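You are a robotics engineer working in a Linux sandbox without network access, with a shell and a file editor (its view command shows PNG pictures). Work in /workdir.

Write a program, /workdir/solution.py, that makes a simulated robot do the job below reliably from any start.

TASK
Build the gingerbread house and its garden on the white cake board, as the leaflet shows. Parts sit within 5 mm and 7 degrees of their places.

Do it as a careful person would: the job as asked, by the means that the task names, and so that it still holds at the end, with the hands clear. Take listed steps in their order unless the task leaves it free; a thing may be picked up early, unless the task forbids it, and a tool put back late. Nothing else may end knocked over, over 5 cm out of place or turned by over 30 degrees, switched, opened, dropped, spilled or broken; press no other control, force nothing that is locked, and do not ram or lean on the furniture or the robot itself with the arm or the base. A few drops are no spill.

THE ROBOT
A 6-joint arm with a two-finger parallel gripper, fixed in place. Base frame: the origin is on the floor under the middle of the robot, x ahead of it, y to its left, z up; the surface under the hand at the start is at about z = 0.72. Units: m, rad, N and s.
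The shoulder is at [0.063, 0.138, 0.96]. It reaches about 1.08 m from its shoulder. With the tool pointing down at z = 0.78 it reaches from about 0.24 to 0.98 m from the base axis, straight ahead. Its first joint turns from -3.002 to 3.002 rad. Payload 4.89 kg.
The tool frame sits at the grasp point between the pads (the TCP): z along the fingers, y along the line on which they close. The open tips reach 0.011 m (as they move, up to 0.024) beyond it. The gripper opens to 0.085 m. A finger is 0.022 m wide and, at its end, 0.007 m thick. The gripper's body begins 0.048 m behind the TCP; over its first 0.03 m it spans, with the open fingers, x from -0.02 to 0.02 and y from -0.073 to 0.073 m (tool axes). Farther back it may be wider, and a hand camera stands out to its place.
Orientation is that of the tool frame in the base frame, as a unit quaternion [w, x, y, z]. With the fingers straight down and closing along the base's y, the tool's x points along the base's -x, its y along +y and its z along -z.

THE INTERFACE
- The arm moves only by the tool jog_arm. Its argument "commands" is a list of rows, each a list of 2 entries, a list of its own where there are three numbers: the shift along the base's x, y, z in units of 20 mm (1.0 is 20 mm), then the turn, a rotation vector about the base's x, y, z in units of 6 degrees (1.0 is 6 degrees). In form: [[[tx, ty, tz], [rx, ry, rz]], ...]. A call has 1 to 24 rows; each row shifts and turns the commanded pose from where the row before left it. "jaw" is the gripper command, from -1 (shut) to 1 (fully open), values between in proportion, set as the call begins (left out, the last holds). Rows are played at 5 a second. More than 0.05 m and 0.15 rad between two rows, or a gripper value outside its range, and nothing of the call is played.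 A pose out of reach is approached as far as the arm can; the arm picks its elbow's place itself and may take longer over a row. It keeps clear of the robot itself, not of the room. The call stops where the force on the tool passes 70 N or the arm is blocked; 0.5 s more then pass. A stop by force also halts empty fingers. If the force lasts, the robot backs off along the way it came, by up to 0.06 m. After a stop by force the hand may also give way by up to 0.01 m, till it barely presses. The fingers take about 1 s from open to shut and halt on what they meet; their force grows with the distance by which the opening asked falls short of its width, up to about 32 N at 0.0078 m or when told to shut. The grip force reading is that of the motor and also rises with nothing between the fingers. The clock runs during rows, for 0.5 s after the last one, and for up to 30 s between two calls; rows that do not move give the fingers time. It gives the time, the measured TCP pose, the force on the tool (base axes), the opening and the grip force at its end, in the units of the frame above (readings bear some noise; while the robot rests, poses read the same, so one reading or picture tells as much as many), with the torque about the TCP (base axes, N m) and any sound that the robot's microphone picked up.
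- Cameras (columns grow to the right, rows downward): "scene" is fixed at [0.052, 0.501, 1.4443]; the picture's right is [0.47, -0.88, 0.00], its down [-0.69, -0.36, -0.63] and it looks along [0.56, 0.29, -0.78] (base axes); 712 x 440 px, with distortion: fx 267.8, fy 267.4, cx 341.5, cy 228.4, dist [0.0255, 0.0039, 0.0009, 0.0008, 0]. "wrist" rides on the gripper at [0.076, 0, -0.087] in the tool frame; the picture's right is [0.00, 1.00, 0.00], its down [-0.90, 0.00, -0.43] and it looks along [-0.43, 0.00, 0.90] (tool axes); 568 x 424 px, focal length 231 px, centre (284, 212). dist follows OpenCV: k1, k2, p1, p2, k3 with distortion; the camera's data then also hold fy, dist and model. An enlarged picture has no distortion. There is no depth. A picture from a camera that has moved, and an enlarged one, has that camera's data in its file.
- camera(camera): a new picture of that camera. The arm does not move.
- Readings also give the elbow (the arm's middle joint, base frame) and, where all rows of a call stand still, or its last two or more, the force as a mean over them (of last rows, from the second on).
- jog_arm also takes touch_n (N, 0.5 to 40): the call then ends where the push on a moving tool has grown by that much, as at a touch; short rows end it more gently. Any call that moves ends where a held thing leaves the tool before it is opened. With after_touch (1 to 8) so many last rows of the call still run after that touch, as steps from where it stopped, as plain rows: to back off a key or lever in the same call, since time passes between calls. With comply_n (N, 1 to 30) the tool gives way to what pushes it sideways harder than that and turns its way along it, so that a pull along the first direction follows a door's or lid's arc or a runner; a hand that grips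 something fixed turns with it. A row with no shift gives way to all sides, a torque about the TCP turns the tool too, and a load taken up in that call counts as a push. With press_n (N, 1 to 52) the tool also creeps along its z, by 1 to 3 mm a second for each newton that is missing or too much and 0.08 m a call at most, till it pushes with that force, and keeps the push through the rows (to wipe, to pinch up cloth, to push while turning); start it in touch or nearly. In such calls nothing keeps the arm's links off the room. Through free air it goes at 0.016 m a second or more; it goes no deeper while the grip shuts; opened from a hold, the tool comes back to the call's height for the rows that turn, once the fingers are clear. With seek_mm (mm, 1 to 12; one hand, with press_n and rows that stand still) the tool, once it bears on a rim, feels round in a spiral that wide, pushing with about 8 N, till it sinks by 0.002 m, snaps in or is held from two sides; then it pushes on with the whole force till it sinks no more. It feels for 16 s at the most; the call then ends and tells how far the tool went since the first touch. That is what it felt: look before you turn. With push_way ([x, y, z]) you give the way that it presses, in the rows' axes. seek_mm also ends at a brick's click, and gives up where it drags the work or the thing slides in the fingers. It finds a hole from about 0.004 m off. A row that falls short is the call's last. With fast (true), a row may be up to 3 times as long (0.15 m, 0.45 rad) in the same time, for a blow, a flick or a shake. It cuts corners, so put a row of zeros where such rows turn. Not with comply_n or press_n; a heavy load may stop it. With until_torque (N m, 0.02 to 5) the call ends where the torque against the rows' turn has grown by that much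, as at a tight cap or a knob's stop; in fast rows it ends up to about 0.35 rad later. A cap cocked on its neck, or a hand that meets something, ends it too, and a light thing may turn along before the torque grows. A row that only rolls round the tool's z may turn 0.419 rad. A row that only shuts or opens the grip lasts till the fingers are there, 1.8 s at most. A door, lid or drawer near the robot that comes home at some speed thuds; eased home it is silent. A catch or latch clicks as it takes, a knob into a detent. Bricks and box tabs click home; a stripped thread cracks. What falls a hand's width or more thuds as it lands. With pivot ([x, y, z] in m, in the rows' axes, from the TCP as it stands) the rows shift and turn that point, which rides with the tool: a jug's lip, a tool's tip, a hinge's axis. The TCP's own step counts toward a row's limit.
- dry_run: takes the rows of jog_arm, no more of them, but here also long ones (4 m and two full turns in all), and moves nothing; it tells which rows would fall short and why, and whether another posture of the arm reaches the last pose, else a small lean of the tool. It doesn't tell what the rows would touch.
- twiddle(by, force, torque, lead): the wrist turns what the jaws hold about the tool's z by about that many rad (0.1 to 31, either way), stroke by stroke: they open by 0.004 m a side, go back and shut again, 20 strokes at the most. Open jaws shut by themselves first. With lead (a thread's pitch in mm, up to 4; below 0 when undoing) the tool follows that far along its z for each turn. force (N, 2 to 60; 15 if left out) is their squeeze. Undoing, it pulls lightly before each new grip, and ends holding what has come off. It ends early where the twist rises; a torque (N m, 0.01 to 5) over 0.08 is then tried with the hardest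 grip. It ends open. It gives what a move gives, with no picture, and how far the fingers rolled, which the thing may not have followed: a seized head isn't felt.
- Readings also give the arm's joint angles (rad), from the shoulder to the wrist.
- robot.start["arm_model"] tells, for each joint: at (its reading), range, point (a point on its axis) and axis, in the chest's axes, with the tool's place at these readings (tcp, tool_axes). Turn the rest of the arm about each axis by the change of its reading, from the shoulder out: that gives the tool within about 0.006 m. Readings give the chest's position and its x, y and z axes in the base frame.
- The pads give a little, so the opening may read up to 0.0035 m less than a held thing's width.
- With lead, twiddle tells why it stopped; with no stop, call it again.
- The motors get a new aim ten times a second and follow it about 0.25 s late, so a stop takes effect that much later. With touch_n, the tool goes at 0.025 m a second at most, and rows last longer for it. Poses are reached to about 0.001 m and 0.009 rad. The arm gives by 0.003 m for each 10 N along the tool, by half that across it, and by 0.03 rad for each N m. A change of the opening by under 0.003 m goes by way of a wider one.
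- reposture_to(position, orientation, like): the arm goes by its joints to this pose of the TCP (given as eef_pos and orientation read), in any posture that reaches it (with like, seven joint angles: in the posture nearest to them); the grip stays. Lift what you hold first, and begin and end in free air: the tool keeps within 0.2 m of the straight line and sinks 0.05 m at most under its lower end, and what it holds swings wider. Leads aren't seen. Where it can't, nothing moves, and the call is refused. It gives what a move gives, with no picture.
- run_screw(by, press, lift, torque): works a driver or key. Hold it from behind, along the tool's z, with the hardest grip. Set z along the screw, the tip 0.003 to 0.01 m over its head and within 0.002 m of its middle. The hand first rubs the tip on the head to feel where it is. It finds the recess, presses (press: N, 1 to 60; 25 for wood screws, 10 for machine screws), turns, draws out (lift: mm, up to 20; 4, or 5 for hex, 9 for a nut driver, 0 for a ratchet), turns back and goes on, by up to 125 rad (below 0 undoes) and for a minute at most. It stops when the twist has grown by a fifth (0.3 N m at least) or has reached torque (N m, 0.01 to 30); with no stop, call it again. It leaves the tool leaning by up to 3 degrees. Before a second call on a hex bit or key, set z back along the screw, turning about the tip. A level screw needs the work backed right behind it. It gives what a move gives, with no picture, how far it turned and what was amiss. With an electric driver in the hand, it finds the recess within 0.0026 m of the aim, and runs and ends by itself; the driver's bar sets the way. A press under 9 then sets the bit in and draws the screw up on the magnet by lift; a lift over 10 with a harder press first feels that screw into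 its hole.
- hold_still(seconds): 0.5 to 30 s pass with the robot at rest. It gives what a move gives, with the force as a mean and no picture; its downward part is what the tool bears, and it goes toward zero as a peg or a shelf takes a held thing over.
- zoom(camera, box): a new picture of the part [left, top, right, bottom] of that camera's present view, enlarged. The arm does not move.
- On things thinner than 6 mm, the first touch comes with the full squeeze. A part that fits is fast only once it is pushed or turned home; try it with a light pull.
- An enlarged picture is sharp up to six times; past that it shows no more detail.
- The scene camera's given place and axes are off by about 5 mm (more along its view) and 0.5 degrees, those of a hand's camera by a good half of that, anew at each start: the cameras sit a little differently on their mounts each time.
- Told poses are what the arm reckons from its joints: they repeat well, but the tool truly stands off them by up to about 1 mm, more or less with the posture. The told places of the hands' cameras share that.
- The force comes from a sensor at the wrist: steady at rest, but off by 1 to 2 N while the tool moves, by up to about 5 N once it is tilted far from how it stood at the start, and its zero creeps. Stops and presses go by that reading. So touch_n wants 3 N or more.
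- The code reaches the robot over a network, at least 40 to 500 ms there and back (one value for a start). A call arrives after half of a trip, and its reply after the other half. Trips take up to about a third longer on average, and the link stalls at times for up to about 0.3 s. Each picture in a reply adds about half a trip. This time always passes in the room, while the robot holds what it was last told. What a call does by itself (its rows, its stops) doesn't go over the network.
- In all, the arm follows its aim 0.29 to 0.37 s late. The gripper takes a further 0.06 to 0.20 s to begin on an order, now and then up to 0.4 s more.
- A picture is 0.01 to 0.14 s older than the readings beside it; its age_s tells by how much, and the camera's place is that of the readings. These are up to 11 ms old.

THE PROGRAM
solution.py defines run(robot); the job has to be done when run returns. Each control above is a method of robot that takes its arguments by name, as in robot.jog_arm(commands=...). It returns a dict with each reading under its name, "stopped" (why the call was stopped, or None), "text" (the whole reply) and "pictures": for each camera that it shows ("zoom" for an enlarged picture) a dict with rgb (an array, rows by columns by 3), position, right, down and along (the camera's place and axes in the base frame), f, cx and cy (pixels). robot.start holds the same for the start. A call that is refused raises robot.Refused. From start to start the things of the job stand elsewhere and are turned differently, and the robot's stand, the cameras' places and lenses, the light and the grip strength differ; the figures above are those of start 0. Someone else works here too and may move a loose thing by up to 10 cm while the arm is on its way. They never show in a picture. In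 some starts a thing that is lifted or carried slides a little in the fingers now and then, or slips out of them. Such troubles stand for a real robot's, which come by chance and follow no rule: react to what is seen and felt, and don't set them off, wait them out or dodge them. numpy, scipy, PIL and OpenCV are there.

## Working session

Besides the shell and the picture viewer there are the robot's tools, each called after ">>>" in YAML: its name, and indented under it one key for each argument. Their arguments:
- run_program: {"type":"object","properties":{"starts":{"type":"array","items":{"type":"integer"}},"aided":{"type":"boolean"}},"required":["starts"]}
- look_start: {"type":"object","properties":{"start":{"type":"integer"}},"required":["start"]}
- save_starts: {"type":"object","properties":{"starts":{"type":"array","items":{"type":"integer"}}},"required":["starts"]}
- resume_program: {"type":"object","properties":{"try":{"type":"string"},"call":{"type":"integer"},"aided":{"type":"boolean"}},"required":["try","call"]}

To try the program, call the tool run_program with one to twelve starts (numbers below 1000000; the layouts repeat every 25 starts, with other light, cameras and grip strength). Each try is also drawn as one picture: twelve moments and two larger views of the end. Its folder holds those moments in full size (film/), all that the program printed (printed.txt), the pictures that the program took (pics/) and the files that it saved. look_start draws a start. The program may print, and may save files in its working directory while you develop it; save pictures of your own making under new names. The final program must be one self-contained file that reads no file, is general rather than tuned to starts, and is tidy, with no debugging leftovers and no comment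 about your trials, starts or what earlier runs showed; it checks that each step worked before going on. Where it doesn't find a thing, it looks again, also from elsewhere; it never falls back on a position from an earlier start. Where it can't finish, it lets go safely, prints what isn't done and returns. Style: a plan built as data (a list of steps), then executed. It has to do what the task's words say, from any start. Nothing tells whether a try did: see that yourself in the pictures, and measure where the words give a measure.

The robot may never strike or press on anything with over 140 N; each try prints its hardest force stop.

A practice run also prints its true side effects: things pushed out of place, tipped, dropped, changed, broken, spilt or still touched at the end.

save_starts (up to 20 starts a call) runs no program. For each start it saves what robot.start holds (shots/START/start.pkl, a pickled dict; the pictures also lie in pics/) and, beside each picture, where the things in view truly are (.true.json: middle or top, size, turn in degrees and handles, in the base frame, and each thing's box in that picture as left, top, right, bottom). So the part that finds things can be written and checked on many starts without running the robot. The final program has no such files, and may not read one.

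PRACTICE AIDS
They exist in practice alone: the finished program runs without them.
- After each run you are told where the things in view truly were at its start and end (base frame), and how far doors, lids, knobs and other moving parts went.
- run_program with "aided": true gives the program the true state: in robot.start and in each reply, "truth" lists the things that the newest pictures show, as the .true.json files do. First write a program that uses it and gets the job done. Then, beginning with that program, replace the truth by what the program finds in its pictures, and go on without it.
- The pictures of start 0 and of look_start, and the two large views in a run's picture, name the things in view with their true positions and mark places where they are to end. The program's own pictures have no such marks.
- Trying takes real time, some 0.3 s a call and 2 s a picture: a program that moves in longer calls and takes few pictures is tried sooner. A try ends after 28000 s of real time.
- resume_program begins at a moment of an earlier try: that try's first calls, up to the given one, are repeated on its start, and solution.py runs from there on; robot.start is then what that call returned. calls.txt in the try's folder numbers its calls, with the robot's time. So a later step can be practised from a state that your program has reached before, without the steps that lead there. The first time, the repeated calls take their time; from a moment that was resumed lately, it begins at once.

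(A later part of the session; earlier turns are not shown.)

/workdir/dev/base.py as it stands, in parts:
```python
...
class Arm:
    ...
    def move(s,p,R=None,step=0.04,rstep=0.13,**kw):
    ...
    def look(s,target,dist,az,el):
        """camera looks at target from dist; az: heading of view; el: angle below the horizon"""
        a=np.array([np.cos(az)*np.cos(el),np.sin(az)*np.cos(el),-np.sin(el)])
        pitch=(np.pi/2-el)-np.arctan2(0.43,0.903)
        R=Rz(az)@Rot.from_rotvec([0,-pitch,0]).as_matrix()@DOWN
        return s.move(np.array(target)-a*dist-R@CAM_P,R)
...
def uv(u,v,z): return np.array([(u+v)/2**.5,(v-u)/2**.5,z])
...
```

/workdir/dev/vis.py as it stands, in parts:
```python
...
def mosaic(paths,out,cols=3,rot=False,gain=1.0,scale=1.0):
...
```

View /workdir/pics/m.png

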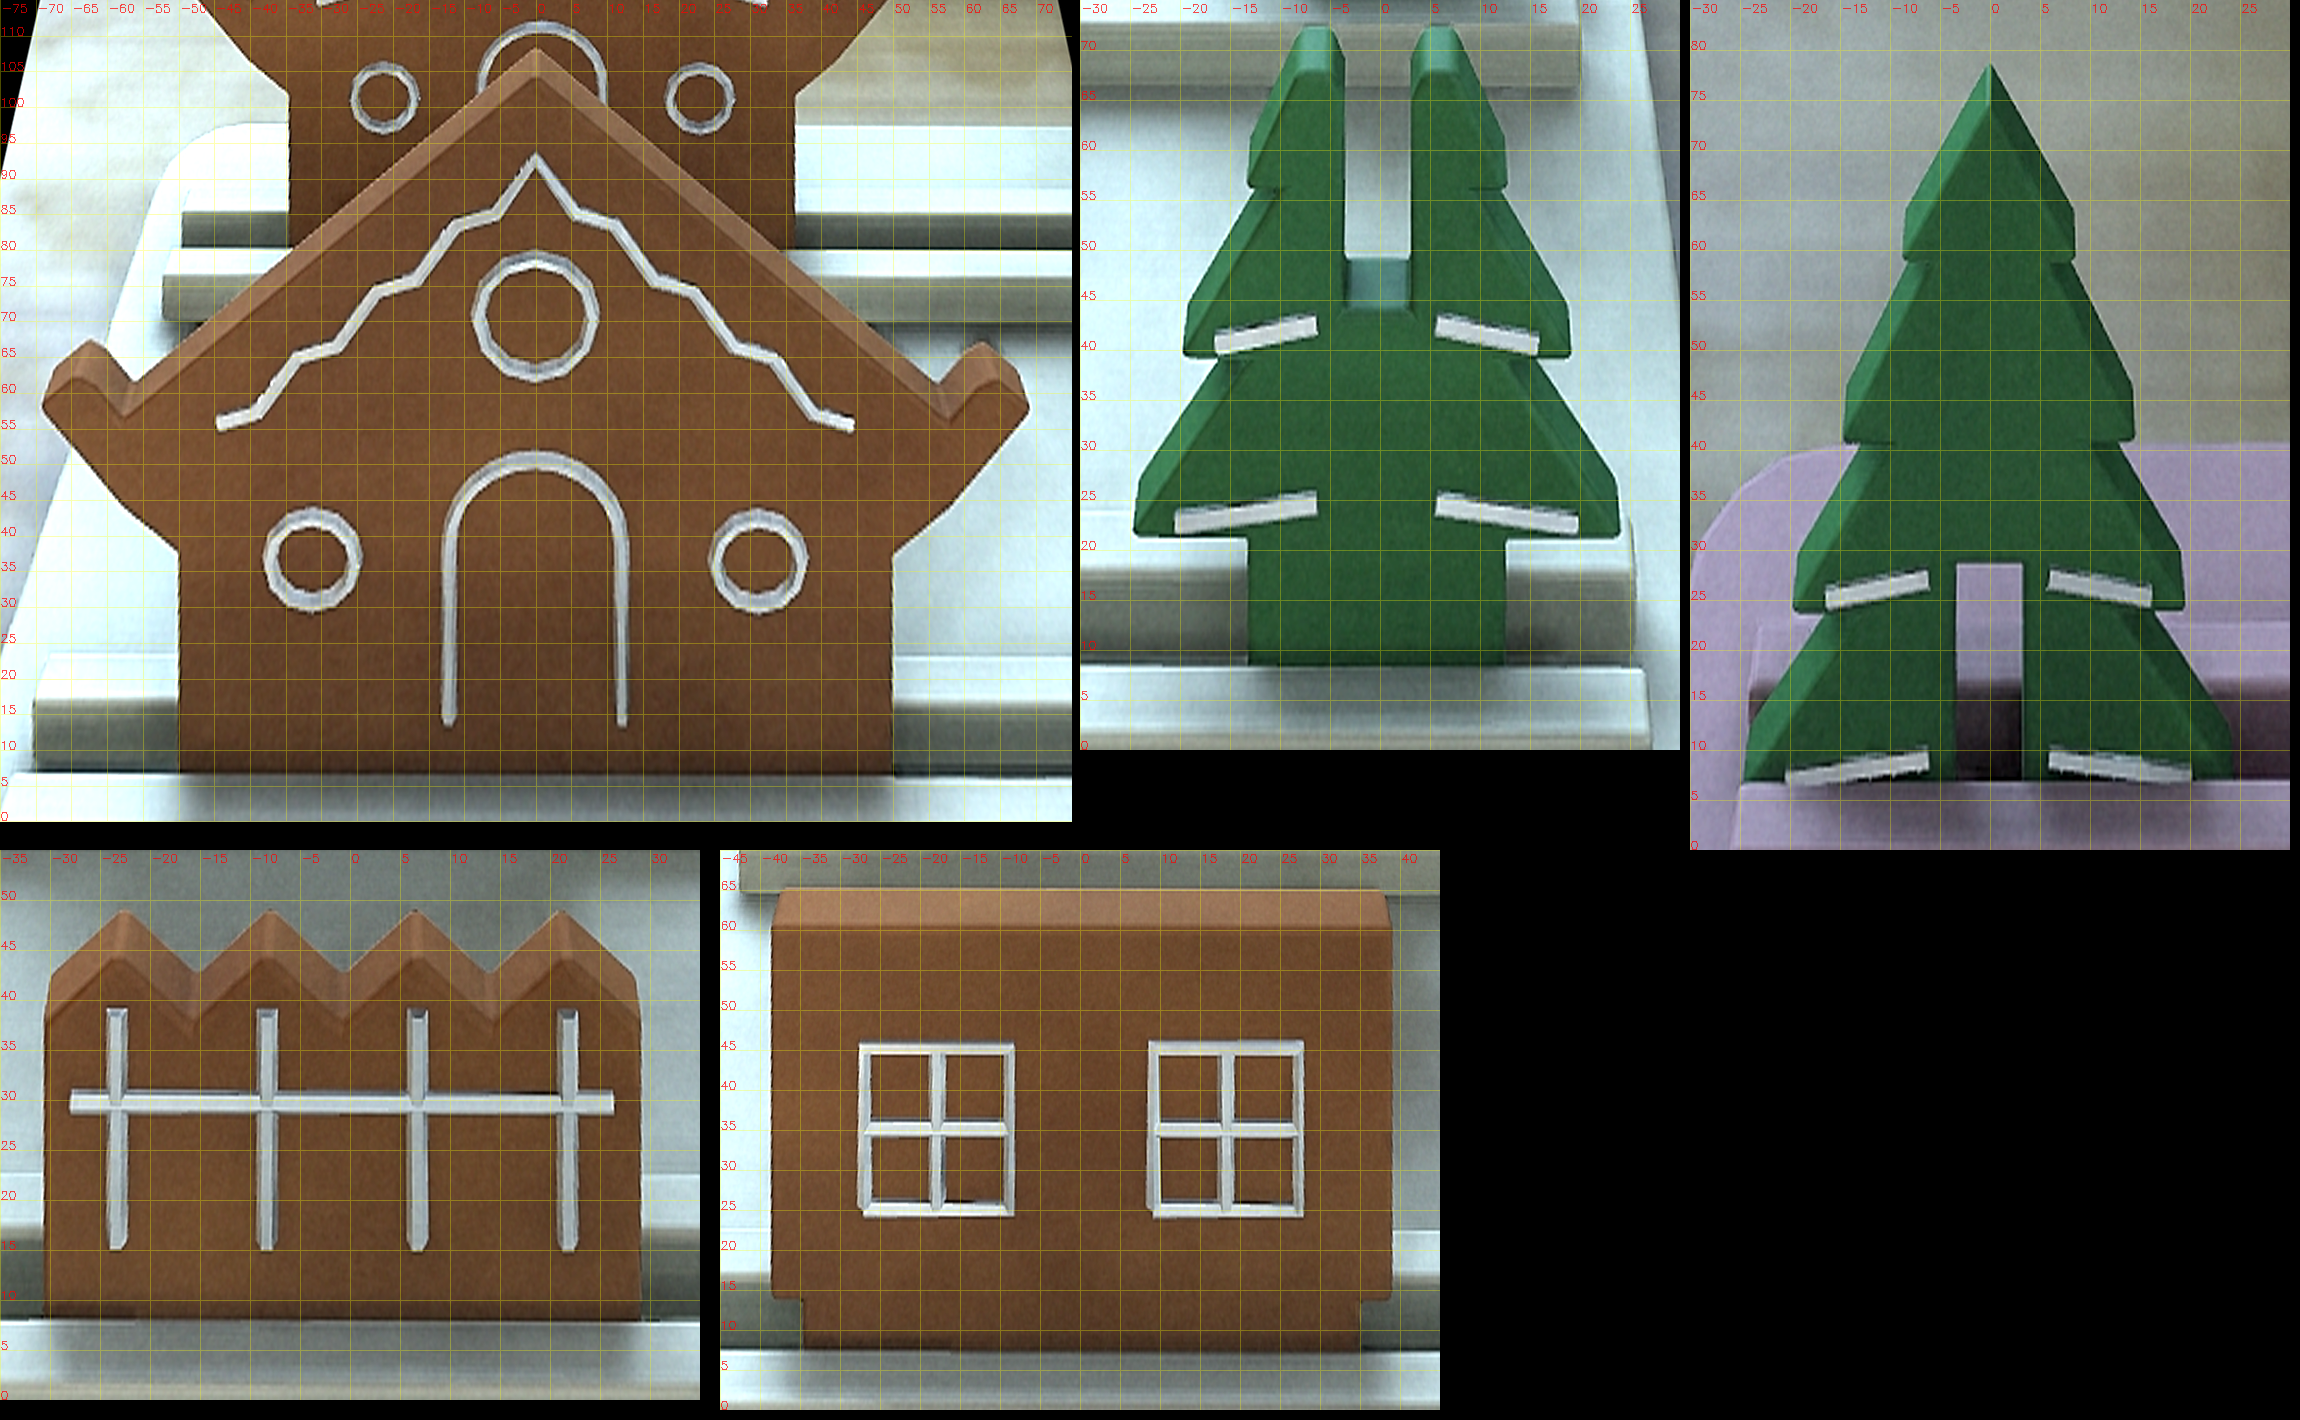

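```bash
cd /workdir; cat dev/base.py > solution.py; cat >> solution.py <<'E'
import json
def run(robot):
    a=Arm(robot); q=np.pi/4
    az=np.arctan2(a.p[1],a.p[0]-0.06)
    T={}
    def keep(r):
        for t in r['truth']: T[(t['name'],tuple(t['centre']))]=t
    keep(robot.start)
    a.move([a.p[0],a.p[1],1.12])
    el=np.radians(65); c=np.array([0.06+0.36*np.cos(az),0.36*np.sin(az),1.27]); d=np.array([np.cos(az)*np.cos(el),np.sin(az)*np.cos(el),-np.sin(el)])
    a.look(c+0.5*d,0.5,az,el); keep(robot.camera(camera='wrist'))
    B=np.array([t for t in T.values() if 'cake' in t['name']][0]['centre'])
    el=np.radians(72)
    for u in (-0.35,-0.15,0.05,0.24,0.40):
        a.look(B+uv(u,0.03,0),0.43,q,el)
        keep(robot.zoom(camera='wrist',box=[95,20,473,302]))
    a.look(B+uv(0,0.24,0.05),0.42,q,np.radians(50))
    keep(robot.zoom(camera='wrist',box=[120,60,448,305]))
    json.dump(list(T.values()),open('truth.json','w'))
E
```

```text
(no output)
```

>>> run_program:
  starts: [25,26,27,28,29,30,31,32,33]
  aided: true

```text
start 25: the program ran to its end; ended at 19 s after 15 calls; force stops 0; side effects: none; picture: runs/008_start25/film.png
truly, at the start (base frame, m): slotted cake board middle [0.48, 0.476, 0.729], turned -43.0 degrees; gingerbread gable middle [0.235, 0.709, 0.781], turned -45.0 degrees; gingerbread wall middle [0.172, 0.665, 0.759], turned -45.0 degrees; gingerbread roof middle [0.622, 0.259, 0.738], turned -45.0 degrees; gingerbread fence middle [0.13, 0.615, 0.751], turned -45.0 degrees; tree biscuit foot middle [0.333, 0.609, 0.762], turned -45.0 degrees; tree biscuit tip middle [0.672, 0.365, 0.766], turned -45.0 degrees; pink lollipop middle [0.837, 0.357, 0.727], turned -18.0 degrees; gingerbread gable middle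 [0.288, 0.762, 0.781], turned -45.0 degrees; gingerbread wall middle [0.257, 0.58, 0.759], turned -45.0 degrees; gingerbread roof middle [0.702, 0.18, 0.738], turned -45.0 degrees; gingerbread fence middle [0.208, 0.537, 0.751], turned -45.0 degrees; tree biscuit foot middle [0.387, 0.662, 0.762], turned -45.0 degrees; tree biscuit tip middle [0.73, 0.307, 0.766], turned -45.0 degrees; pink lollipop middle [0.812, 0.093, 0.727], turned -56.0 degrees; gingerbread chimney middle [0.879, 0.298, 0.741], turned 143.0 degrees
truly, at the end (base frame, m): slotted cake board middle [0.48, 0.476, 0.729], turned -43.0 degrees; gingerbread gable middle [0.235, 0.709, 0.781], turned -45.0 degrees; gingerbread wall middle [0.172, 0.665, 0.759], turned -45.0 degrees; gingerbread roof middle [0.622, 0.259, 0.738], turned -45.0 degrees; gingerbread fence middle [0.13, 0.615, 0.751], turned -45.0 degrees; tree biscuit foot middle [0.333, 0.609, 0.762], turned -45.0 degrees; tree biscuit tip middle [0.672, 0.365, 0.766], turned -45.0 degrees; pink lollipop middle [0.837, 0.357, 0.727], turned -18.0 degrees; gingerbread gable middle [0.288, 0.762, 0.781], turned -45.0 degrees; gingerbread wall middle [0.257, 0.58, 0.759], turned -45.0 degrees; gingerbread roof middle [0.702, 0.18, 0.738], turned -45.0 degrees; gingerbread fence middle [0.208, 0.537, 0.751], turned -45.0 degrees; tree biscuit foot middle [0.387, 0.662, 0.762], turned -45.0 degrees; tree biscuit tip middle [0.73, 0.307, 0.766], turned -45.0 degrees; pink lollipop middle [0.812, 0.093, 0.727], turned -56.0 degrees; gingerbread chimney middle [0.879, 0.298, 0.741], turned 143.0 degrees

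start 26: the program ran to its end; ended at 23 s after 15 calls; force stops 0; side effects: none; picture: runs/008_start26/film.png
truly, at the start (base frame, m): slotted cake board middle [0.431, 0.495, 0.729], turned -45.0 degrees; gingerbread gable middle [0.203, 0.748, 0.781], turned -46.0 degrees; gingerbread wall middle [0.14, 0.706, 0.759], turned -46.0 degrees; gingerbread roof middle [0.571, 0.317, 0.738], turned -60.0 degrees; gingerbread fence middle [0.096, 0.658, 0.751], turned -46.0 degrees; tree biscuit foot middle [0.3, 0.647, 0.762], turned -46.0 degrees; tree biscuit tip middle [0.636, 0.41, 0.766], turned -45.0 degrees; pink lollipop middle [0.567, 0.053, 0.72], turned 152.0 degrees; gingerbread gable middle [0.257, 0.8, 0.781], turned -46.0 degrees; gingerbread wall middle [0.222, 0.619, 0.759], turned -46.0 degrees; gingerbread roof middle [0.799, 0.161, 0.734], turned 22.0 degrees; gingerbread fence middle [0.172, 0.578, 0.751], turned -46.0 degrees; tree biscuit foot middle [0.354, 0.699, 0.762], turned -46.0 degrees; tree biscuit tip middle [0.694, 0.352, 0.766], turned -45.0 degrees; pink lollipop middle [0.825, 0.276, 0.727], turned -23.0 degrees; gingerbread chimney middle [0.742, 0.034, 0.741], turned -16.0 degrees
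truly, at the end (base frame, m): slotted cake board middle [0.431, 0.495, 0.729], turned -45.0 degrees; gingerbread gable middle [0.203, 0.748, 0.781], turned -46.0 degrees; gingerbread wall middle [0.14, 0.706, 0.759], turned -46.0 degrees; gingerbread roof middle [0.571, 0.317, 0.738], turned -60.0 degrees; gingerbread fence middle [0.096, 0.658, 0.751], turned -46.0 degrees; tree biscuit foot middle [0.3, 0.647, 0.762], turned -46.0 degrees; tree biscuit tip middle [0.636, 0.41, 0.766], turned -45.0 degrees; pink lollipop middle [0.567, 0.053, 0.72], turned 152.0 degrees; gingerbread gable middle [0.257, 0.8, 0.781], turned -46.0 degrees; gingerbread wall middle [0.222, 0.619, 0.759], turned -46.0 degrees; gingerbread roof middle [0.799, 0.161, 0.734], turned 22.0 degrees; gingerbread fence middle [0.172, 0.578, 0.751], turned -46.0 degrees; tree biscuit foot middle [0.354, 0.699, 0.762], turned -46.0 degrees; tree biscuit tip middle [0.694, 0.352, 0.766], turned -45.0 degrees; pink lollipop middle [0.825, 0.276, 0.727], turned -23.0 degrees; gingerbread chimney middle [0.742, 0.034, 0.741], turned -16.0 degrees

start 27: the program ran to its end; ended at 18 s after 15 calls; force stops 0; side effects: none; picture: runs/008_start27/film.png
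truly, at the start (base frame, m): slotted cake board middle [0.405, 0.479, 0.729], turned -50.0 degrees; gingerbread gable middle [0.146, 0.732, 0.781], turned -39.0 degrees; gingerbread wall middle [0.089, 0.682, 0.759], turned -39.0 degrees; gingerbread roof middle [0.551, 0.269, 0.738], turned -45.0 degrees; gingerbread fence middle [0.052, 0.628, 0.751], turned -39.0 degrees; tree biscuit foot middle [0.255, 0.644, 0.762], turned -39.0 degrees; tree biscuit tip middle [0.601, 0.375, 0.766], turned -45.0 degrees; pink lollipop middle [0.539, 0.082, 0.732], turned -160.0 degrees; gingerbread gable middle [0.193, 0.79, 0.781], turned -39.0 degrees; gingerbread wall middle [0.183, 0.606, 0.759], turned -39.0 degrees; gingerbread roof middle [0.771, 0.324, 0.735], turned -100.0 degrees; gingerbread fence middle [0.138, 0.559, 0.751], turned -39.0 degrees; tree biscuit foot middle [0.302, 0.703, 0.762], turned -39.0 degrees; tree biscuit tip middle [0.659, 0.317, 0.766], turned -45.0 degrees; pink lollipop middle [0.695, 0.408, 0.727], turned -22.0 degrees; gingerbread chimney middle [0.749, 0.08, 0.741], turned -45.0 degrees
truly, at the end (base frame, m): slotted cake board middle [0.405, 0.479, 0.729], turned -50.0 degrees; gingerbread gable middle [0.146, 0.732, 0.781], turned -39.0 degrees; gingerbread wall middle [0.089, 0.682, 0.759], turned -39.0 degrees; gingerbread roof middle [0.551, 0.269, 0.738], turned -45.0 degrees; gingerbread fence middle [0.052, 0.628, 0.751], turned -39.0 degrees; tree biscuit foot middle [0.255, 0.644, 0.762], turned -39.0 degrees; tree biscuit tip middle [0.601, 0.375, 0.766], turned -45.0 degrees; gingerbread gable middle [0.193, 0.79, 0.781], turned -39.0 degrees; gingerbread wall middle [0.183, 0.606, 0.759], turned -39.0 degrees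; gingerbread roof middle [0.771, 0.324, 0.735], turned -100.0 degrees; gingerbread fence middle [0.138, 0.559, 0.751], turned -39.0 degrees; tree biscuit foot middle [0.302, 0.703, 0.762], turned -39.0 degrees; tree biscuit tip middle [0.659, 0.317, 0.766], turned -45.0 degrees; pink lollipop middle [0.695, 0.408, 0.727], turned -22.0 degrees; red gumdrop middle [0.369, 0.299, 0.73], turned -151.0 degrees; yellow gumdrop middle [0.394, 0.218, 0.729], turned 101.0 degrees

start 28: the program ran to its end; ended at 22 s after 15 calls; force stops 0; side effects: none; picture: runs/008_start28/film.png
truly, at the start (base frame, m): slotted cake board middle [0.537, 0.53, 0.729], turned -45.0 degrees; gingerbread gable middle [0.317, 0.79, 0.781], turned -48.0 degrees; gingerbread wall middle [0.252, 0.75, 0.759], turned -48.0 degrees; gingerbread roof middle [0.602, 0.281, 0.738], turned 25.0 degrees; gingerbread fence middle [0.207, 0.703, 0.751], turned -48.0 degrees; tree biscuit foot middle [0.41, 0.686, 0.762], turned -48.0 degrees; tree biscuit tip middle [0.742, 0.445, 0.766], turned -45.0 degrees; pink lollipop middle [0.729, 0.235, 0.736], turned 48.0 degrees; gingerbread gable middle [0.373, 0.84, 0.781], turned -48.0 degrees; gingerbread wall middle [0.332, 0.66, 0.759], turned -48.0 degrees; gingerbread roof middle [1.052, 0.345, 0.729], turned 27.0 degrees; gingerbread fence middle [0.28, 0.621, 0.751], turned -48.0 degrees; tree biscuit foot middle [0.466, 0.736, 0.762], turned -48.0 degrees; tree biscuit tip middle [0.8, 0.387, 0.766], turned -45.0 degrees; pink lollipop middle [0.829, 0.444, 0.731], turned 118.0 degrees; gingerbread chimney middle [0.912, 0.137, 0.741], turned -61.0 degrees
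truly, at the end (base frame, m): slotted cake board middle [0.537, 0.53, 0.729], turned -45.0 degrees; gingerbread gable middle [0.317, 0.79, 0.781], turned -48.0 degrees; gingerbread wall middle [0.252, 0.75, 0.759], turned -48.0 degrees; gingerbread roof middle [0.602, 0.281, 0.738], turned 25.0 degrees; gingerbread fence middle [0.207, 0.703, 0.751], turned -48.0 degrees; tree biscuit foot middle [0.41, 0.686, 0.762], turned -48.0 degrees; tree biscuit tip middle [0.742, 0.445, 0.766], turned -45.0 degrees; pink lollipop middle [0.729, 0.235, 0.736], turned 48.0 degrees; gingerbread gable middle [0.373, 0.84, 0.781], turned -48.0 degrees; gingerbread wall middle [0.332, 0.66, 0.759], turned -48.0 degrees; gingerbread roof middle [1.052, 0.345, 0.729], turned 27.0 degrees; gingerbread fence middle [0.28, 0.621, 0.751], turned -48.0 degrees; tree biscuit foot middle [0.466, 0.736, 0.762], turned -48.0 degrees; tree biscuit tip middle [0.8, 0.387, 0.766], turned -45.0 degrees; pink lollipop middle [0.829, 0.444, 0.731], turned 118.0 degrees; gingerbread chimney middle [0.912, 0.137, 0.741], turned -61.0 degrees

start 29: the program ran to its end; ended at 18 s after 15 calls; force stops 0; side effects: none; picture: runs/008_start29/film.png
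truly, at the start (base frame, m): slotted cake board middle [0.537, 0.53, 0.729], turned -45.0 degrees; gingerbread gable middle [0.311, 0.787, 0.781], turned -49.0 degrees; gingerbread wall middle [0.246, 0.748, 0.759], turned -49.0 degrees; gingerbread roof middle [0.682, 0.356, 0.738], turned 153.0 degrees; gingerbread fence middle [0.201, 0.701, 0.751], turned -49.0 degrees; tree biscuit foot middle [0.403, 0.682, 0.762], turned -49.0 degrees; tree biscuit tip middle [0.742, 0.445, 0.766], turned -45.0 degrees; pink lollipop middle [0.746, 0.149, 0.732], turned 30.0 degrees; gingerbread gable middle [0.368, 0.836, 0.781], turned -49.0 degrees; gingerbread wall middle [0.325, 0.657, 0.759], turned -49.0 degrees; gingerbread roof middle [0.855, 0.197, 0.736], turned -138.0 degrees; gingerbread fence middle [0.273, 0.618, 0.751], turned -49.0 degrees; tree biscuit foot middle [0.46, 0.731, 0.762], turned -49.0 degrees; tree biscuit tip middle [0.8, 0.387, 0.766], turned -45.0 degrees; pink lollipop middle [0.728, 0.066, 0.727], turned 58.0 degrees; gingerbread chimney middle [0.977, 0.319, 0.741], turned -47.0 degrees
truly, at the end (base frame, m): slotted cake board middle [0.537, 0.53, 0.729], turned -45.0 degrees; gingerbread gable middle [0.311, 0.787, 0.781], turned -49.0 degrees; gingerbread wall middle [0.246, 0.748, 0.759], turned -49.0 degrees; gingerbread roof middle [0.682, 0.356, 0.738], turned 153.0 degrees; gingerbread fence middle [0.201, 0.701, 0.751], turned -49.0 degrees; tree biscuit foot middle [0.403, 0.682, 0.762], turned -49.0 degrees; tree biscuit tip middle [0.742, 0.445, 0.766], turned -45.0 degrees; pink lollipop middle [0.746, 0.149, 0.732], turned 30.0 degrees; gingerbread gable middle [0.368, 0.836, 0.781], turned -49.0 degrees; gingerbread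 wall middle [0.325, 0.657, 0.759], turned -49.0 degrees; gingerbread roof middle [0.855, 0.197, 0.736], turned -138.0 degrees; gingerbread fence middle [0.273, 0.618, 0.751], turned -49.0 degrees; tree biscuit foot middle [0.46, 0.731, 0.762], turned -49.0 degrees; tree biscuit tip middle [0.8, 0.387, 0.766], turned -45.0 degrees; pink lollipop middle [0.728, 0.066, 0.727], turned 58.0 degrees; gingerbread chimney middle [0.977, 0.319, 0.741], turned -47.0 degrees

start 30: the program ran to its end; ended at 18 s after 15 calls; force stops 0; side effects: none; picture: runs/008_start30/film.png
truly, at the start (base frame, m): slotted cake board middle [0.46, 0.392, 0.729], turned -47.0 degrees; gingerbread gable middle [0.225, 0.648, 0.781], turned -47.0 degrees; gingerbread wall middle [0.161, 0.606, 0.759], turned -47.0 degrees; gingerbread roof middle [0.654, 0.166, 0.738], turned -36.0 degrees; gingerbread fence middle [0.117, 0.558, 0.751], turned -47.0 degrees; tree biscuit foot middle [0.32, 0.545, 0.762], turned -47.0 degrees; tree biscuit tip middle [0.655, 0.307, 0.766], turned -45.0 degrees; pink lollipop middle [0.512, 0.167, 0.736], turned -83.0 degrees; gingerbread gable middle [0.279, 0.699, 0.781], turned -47.0 degrees; gingerbread wall middle [0.243, 0.518, 0.759], turned -47.0 degrees; gingerbread roof middle [0.926, 0.101, 0.729], turned 123.0 degrees; gingerbread fence middle [0.192, 0.478, 0.751], turned -47.0 degrees; tree biscuit foot middle [0.375, 0.596, 0.762], turned -47.0 degrees; tree biscuit tip middle [0.713, 0.249, 0.766], turned -45.0 degrees; pink lollipop middle [0.688, 0.077, 0.736], turned 70.0 degrees; gingerbread chimney middle [0.4, 0.213, 0.741], turned 102.0 degrees
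truly, at the end (base frame, m): slotted cake board middle [0.46, 0.392, 0.729], turned -47.0 degrees; gingerbread gable middle [0.225, 0.648, 0.781], turned -47.0 degrees; gingerbread wall middle [0.161, 0.606, 0.759], turned -47.0 degrees; gingerbread roof middle [0.654, 0.166, 0.738], turned -36.0 degrees; gingerbread fence middle [0.117, 0.558, 0.751], turned -47.0 degrees; tree biscuit foot middle [0.32, 0.545, 0.762], turned -47.0 degrees; tree biscuit tip middle [0.655, 0.307, 0.766], turned -45.0 degrees; pink lollipop middle [0.512, 0.167, 0.736], turned -83.0 degrees; gingerbread gable middle [0.279, 0.699, 0.781], turned -47.0 degrees; gingerbread wall middle [0.243, 0.518, 0.759], turned -47.0 degrees; gingerbread roof middle [0.926, 0.101, 0.729], turned 123.0 degrees; gingerbread fence middle [0.192, 0.478, 0.751], turned -47.0 degrees; tree biscuit foot middle [0.375, 0.596, 0.762], turned -47.0 degrees; tree biscuit tip middle [0.713, 0.249, 0.766], turned -45.0 degrees; pink lollipop middle [0.688, 0.077, 0.736], turned 70.0 degrees; gingerbread chimney middle [0.4, 0.213, 0.741], turned 102.0 degrees

start 31: the program ran to its end; ended at 20 s after 15 calls; force stops 0; side effects: none; picture: runs/008_start31/film.png
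truly, at the start (base frame, m): slotted cake board middle [0.564, 0.401, 0.729], turned -45.0 degrees; gingerbread gable middle [0.307, 0.657, 0.781], turned -44.0 degrees; gingerbread wall middle [0.245, 0.613, 0.759], turned -44.0 degrees; gingerbread fence middle [0.204, 0.563, 0.751], turned -44.0 degrees; tree biscuit foot middle [0.407, 0.56, 0.762], turned -44.0 degrees; tree biscuit tip middle [0.742, 0.304, 0.766], turned -45.0 degrees; pink lollipop middle [0.841, 0.098, 0.734], turned -132.0 degrees; gingerbread gable middle [0.359, 0.711, 0.781], turned -44.0 degrees; gingerbread wall middle [0.331, 0.529, 0.759], turned -44.0 degrees; gingerbread roof middle [0.712, 0.108, 0.738], turned 1.0 degrees; gingerbread fence middle [0.283, 0.486, 0.751], turned -44.0 degrees; tree biscuit foot middle [0.46, 0.614, 0.762], turned -44.0 degrees; tree biscuit tip middle [0.8, 0.246, 0.766], turned -45.0 degrees; pink lollipop middle [0.788, 0.028, 0.732], turned 154.0 degrees; gingerbread chimney middle [0.788, -0.101, 0.741], turned -139.0 degrees; red gumdrop middle [0.577, 0.092, 0.73], turned -129.0 degrees
truly, at the end (base frame, m): slotted cake board middle [0.564, 0.401, 0.729], turned -45.0 degrees; gingerbread gable middle [0.307, 0.657, 0.781], turned -44.0 degrees; gingerbread wall middle [0.245, 0.613, 0.759], turned -44.0 degrees; gingerbread roof middle [1.029, 0.28, 0.729], turned -170.0 degrees; gingerbread fence middle [0.204, 0.563, 0.751], turned -44.0 degrees; tree biscuit foot middle [0.407, 0.56, 0.762], turned -44.0 degrees; tree biscuit tip middle [0.742, 0.304, 0.766], turned -45.0 degrees; gingerbread gable middle [0.359, 0.711, 0.781], turned -44.0 degrees; gingerbread wall middle [0.331, 0.529, 0.759], turned -44.0 degrees; gingerbread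 roof middle [0.712, 0.108, 0.738], turned 1.0 degrees; gingerbread fence middle [0.283, 0.486, 0.751], turned -44.0 degrees; tree biscuit foot middle [0.46, 0.614, 0.762], turned -44.0 degrees; tree biscuit tip middle [0.8, 0.246, 0.766], turned -45.0 degrees; pink lollipop middle [0.788, 0.028, 0.732], turned 154.0 degrees; gingerbread chimney middle [0.788, -0.101, 0.741], turned -139.0 degrees; red gumdrop middle [0.577, 0.092, 0.73], turned -129.0 degrees

start 32: the program ran to its end; ended at 23 s after 15 calls; force stops 0; side effects: none; picture: runs/008_start32/film.png
truly, at the start (base frame, m): slotted cake board middle [0.421, 0.562, 0.729], turned -44.0 degrees; gingerbread gable middle [0.193, 0.818, 0.781], turned -45.0 degrees; gingerbread wall middle [0.131, 0.774, 0.759], turned -45.0 degrees; gingerbread roof middle [0.655, 0.207, 0.738], turned -53.0 degrees; gingerbread fence middle [0.088, 0.725, 0.751], turned -45.0 degrees; tree biscuit foot middle [0.292, 0.719, 0.762], turned -45.0 degrees; tree biscuit tip middle [0.636, 0.481, 0.766], turned -45.0 degrees; pink lollipop middle [0.63, 0.085, 0.727], turned -163.0 degrees; gingerbread gable middle [0.246, 0.871, 0.781], turned -45.0 degrees; gingerbread wall middle [0.216, 0.689, 0.759], turned -45.0 degrees; gingerbread roof middle [0.888, 0.471, 0.729], turned 136.0 degrees; gingerbread fence middle [0.166, 0.647, 0.751], turned -45.0 degrees; tree biscuit foot middle [0.345, 0.772, 0.762], turned -45.0 degrees; tree biscuit tip middle [0.694, 0.423, 0.766], turned -45.0 degrees; pink lollipop middle [0.582, 0.483, 0.732], turned -28.0 degrees; gingerbread chimney middle [0.67, 0.359, 0.75], turned 85.0 degrees
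truly, at the end (base frame, m): slotted cake board middle [0.421, 0.562, 0.729], turned -44.0 degrees; gingerbread gable middle [0.193, 0.818, 0.781], turned -45.0 degrees; gingerbread wall middle [0.131, 0.774, 0.759], turned -45.0 degrees; gingerbread roof middle [0.655, 0.207, 0.738], turned -53.0 degrees; gingerbread fence middle [0.088, 0.725, 0.751], turned -45.0 degrees; tree biscuit foot middle [0.292, 0.719, 0.762], turned -45.0 degrees; tree biscuit tip middle [0.636, 0.481, 0.766], turned -45.0 degrees; pink lollipop middle [0.63, 0.085, 0.727], turned -163.0 degrees; gingerbread gable middle [0.246, 0.871, 0.781], turned -45.0 degrees; gingerbread wall middle [0.216, 0.689, 0.759], turned -45.0 degrees; gingerbread roof middle [0.888, 0.471, 0.729], turned 136.0 degrees; gingerbread fence middle [0.166, 0.647, 0.751], turned -45.0 degrees; tree biscuit foot middle [0.345, 0.772, 0.762], turned -45.0 degrees; tree biscuit tip middle [0.694, 0.423, 0.766], turned -45.0 degrees; pink lollipop middle [0.582, 0.483, 0.732], turned -28.0 degrees; gingerbread chimney middle [0.67, 0.359, 0.75], turned 85.0 degrees

start 33: the program ran to its end; ended at 23 s after 15 calls; force stops 0; side effects: none; picture: runs/008_start33/film.png
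truly, at the start (base frame, m): slotted cake board middle [0.508, 0.597, 0.729], turned -47.0 degrees; gingerbread gable middle [0.265, 0.835, 0.781], turned -44.0 degrees; gingerbread wall middle [0.204, 0.79, 0.759], turned -44.0 degrees; gingerbread roof middle [0.61, 0.368, 0.738], turned 138.0 degrees; gingerbread fence middle [0.162, 0.739, 0.751], turned -44.0 degrees; tree biscuit foot middle [0.366, 0.738, 0.762], turned -44.0 degrees; tree biscuit tip middle [0.707, 0.481, 0.766], turned -45.0 degrees; pink lollipop middle [0.919, 0.4, 0.727], turned -55.0 degrees; gingerbread gable middle [0.317, 0.889, 0.781], turned -44.0 degrees; gingerbread wall middle [0.29, 0.707, 0.759], turned -44.0 degrees; gingerbread roof middle [0.758, 0.304, 0.738], turned 63.0 degrees; gingerbread fence middle [0.242, 0.663, 0.751], turned -44.0 degrees; tree biscuit foot middle [0.418, 0.792, 0.762], turned -44.0 degrees; tree biscuit tip middle [0.765, 0.423, 0.766], turned -45.0 degrees; pink lollipop middle [0.863, 0.26, 0.727], turned 40.0 degrees; gingerbread chimney middle [0.859, 0.427, 0.731], turned -42.0 degrees
truly, at the end (base frame, m): slotted cake board middle [0.508, 0.597, 0.729], turned -47.0 degrees; gingerbread gable middle [0.265, 0.835, 0.781], turned -44.0 degrees; gingerbread wall middle [0.204, 0.79, 0.759], turned -44.0 degrees; gingerbread roof middle [0.61, 0.368, 0.738], turned 138.0 degrees; gingerbread fence middle [0.162, 0.739, 0.751], turned -44.0 degrees; tree biscuit foot middle [0.366, 0.738, 0.762], turned -44.0 degrees; tree biscuit tip middle [0.707, 0.481, 0.766], turned -45.0 degrees; pink lollipop middle [0.919, 0.4, 0.727], turned -55.0 degrees; gingerbread gable middle [0.317, 0.889, 0.781], turned -44.0 degrees; gingerbread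 wall middle [0.29, 0.707, 0.759], turned -44.0 degrees; gingerbread roof middle [0.758, 0.304, 0.738], turned 63.0 degrees; gingerbread fence middle [0.242, 0.663, 0.751], turned -44.0 degrees; tree biscuit foot middle [0.418, 0.792, 0.762], turned -44.0 degrees; tree biscuit tip middle [0.765, 0.423, 0.766], turned -45.0 degrees; pink lollipop middle [0.863, 0.26, 0.727], turned 40.0 degrees; gingerbread chimney middle [0.859, 0.427, 0.731], turned -42.0 degrees
```

```bash
cd /workdir; python3 -c "
import sys;sys.path.insert(0,'dev')
from vis import *
L=[]
for s in (26,28,31,32):
    z=sorted(glob.glob(f'runs/008_start{s}/pics/*.png'))[2:]
    L+=[z[0],z[1],z[3],z[5]]
mosaic(L,'pics/m.png',4,True,1.0,0.9)
L=[cv2.rotate(cv2.imread(sorted(glob.glob(f'runs/008_start{s}/pics/*.png'))[-1]),cv2.ROTATE_180)[130:330] for s in range(25,34)]
mosaic(L,'pics/m2.png',3,False,1.5)"
```

```text
(no output)
```

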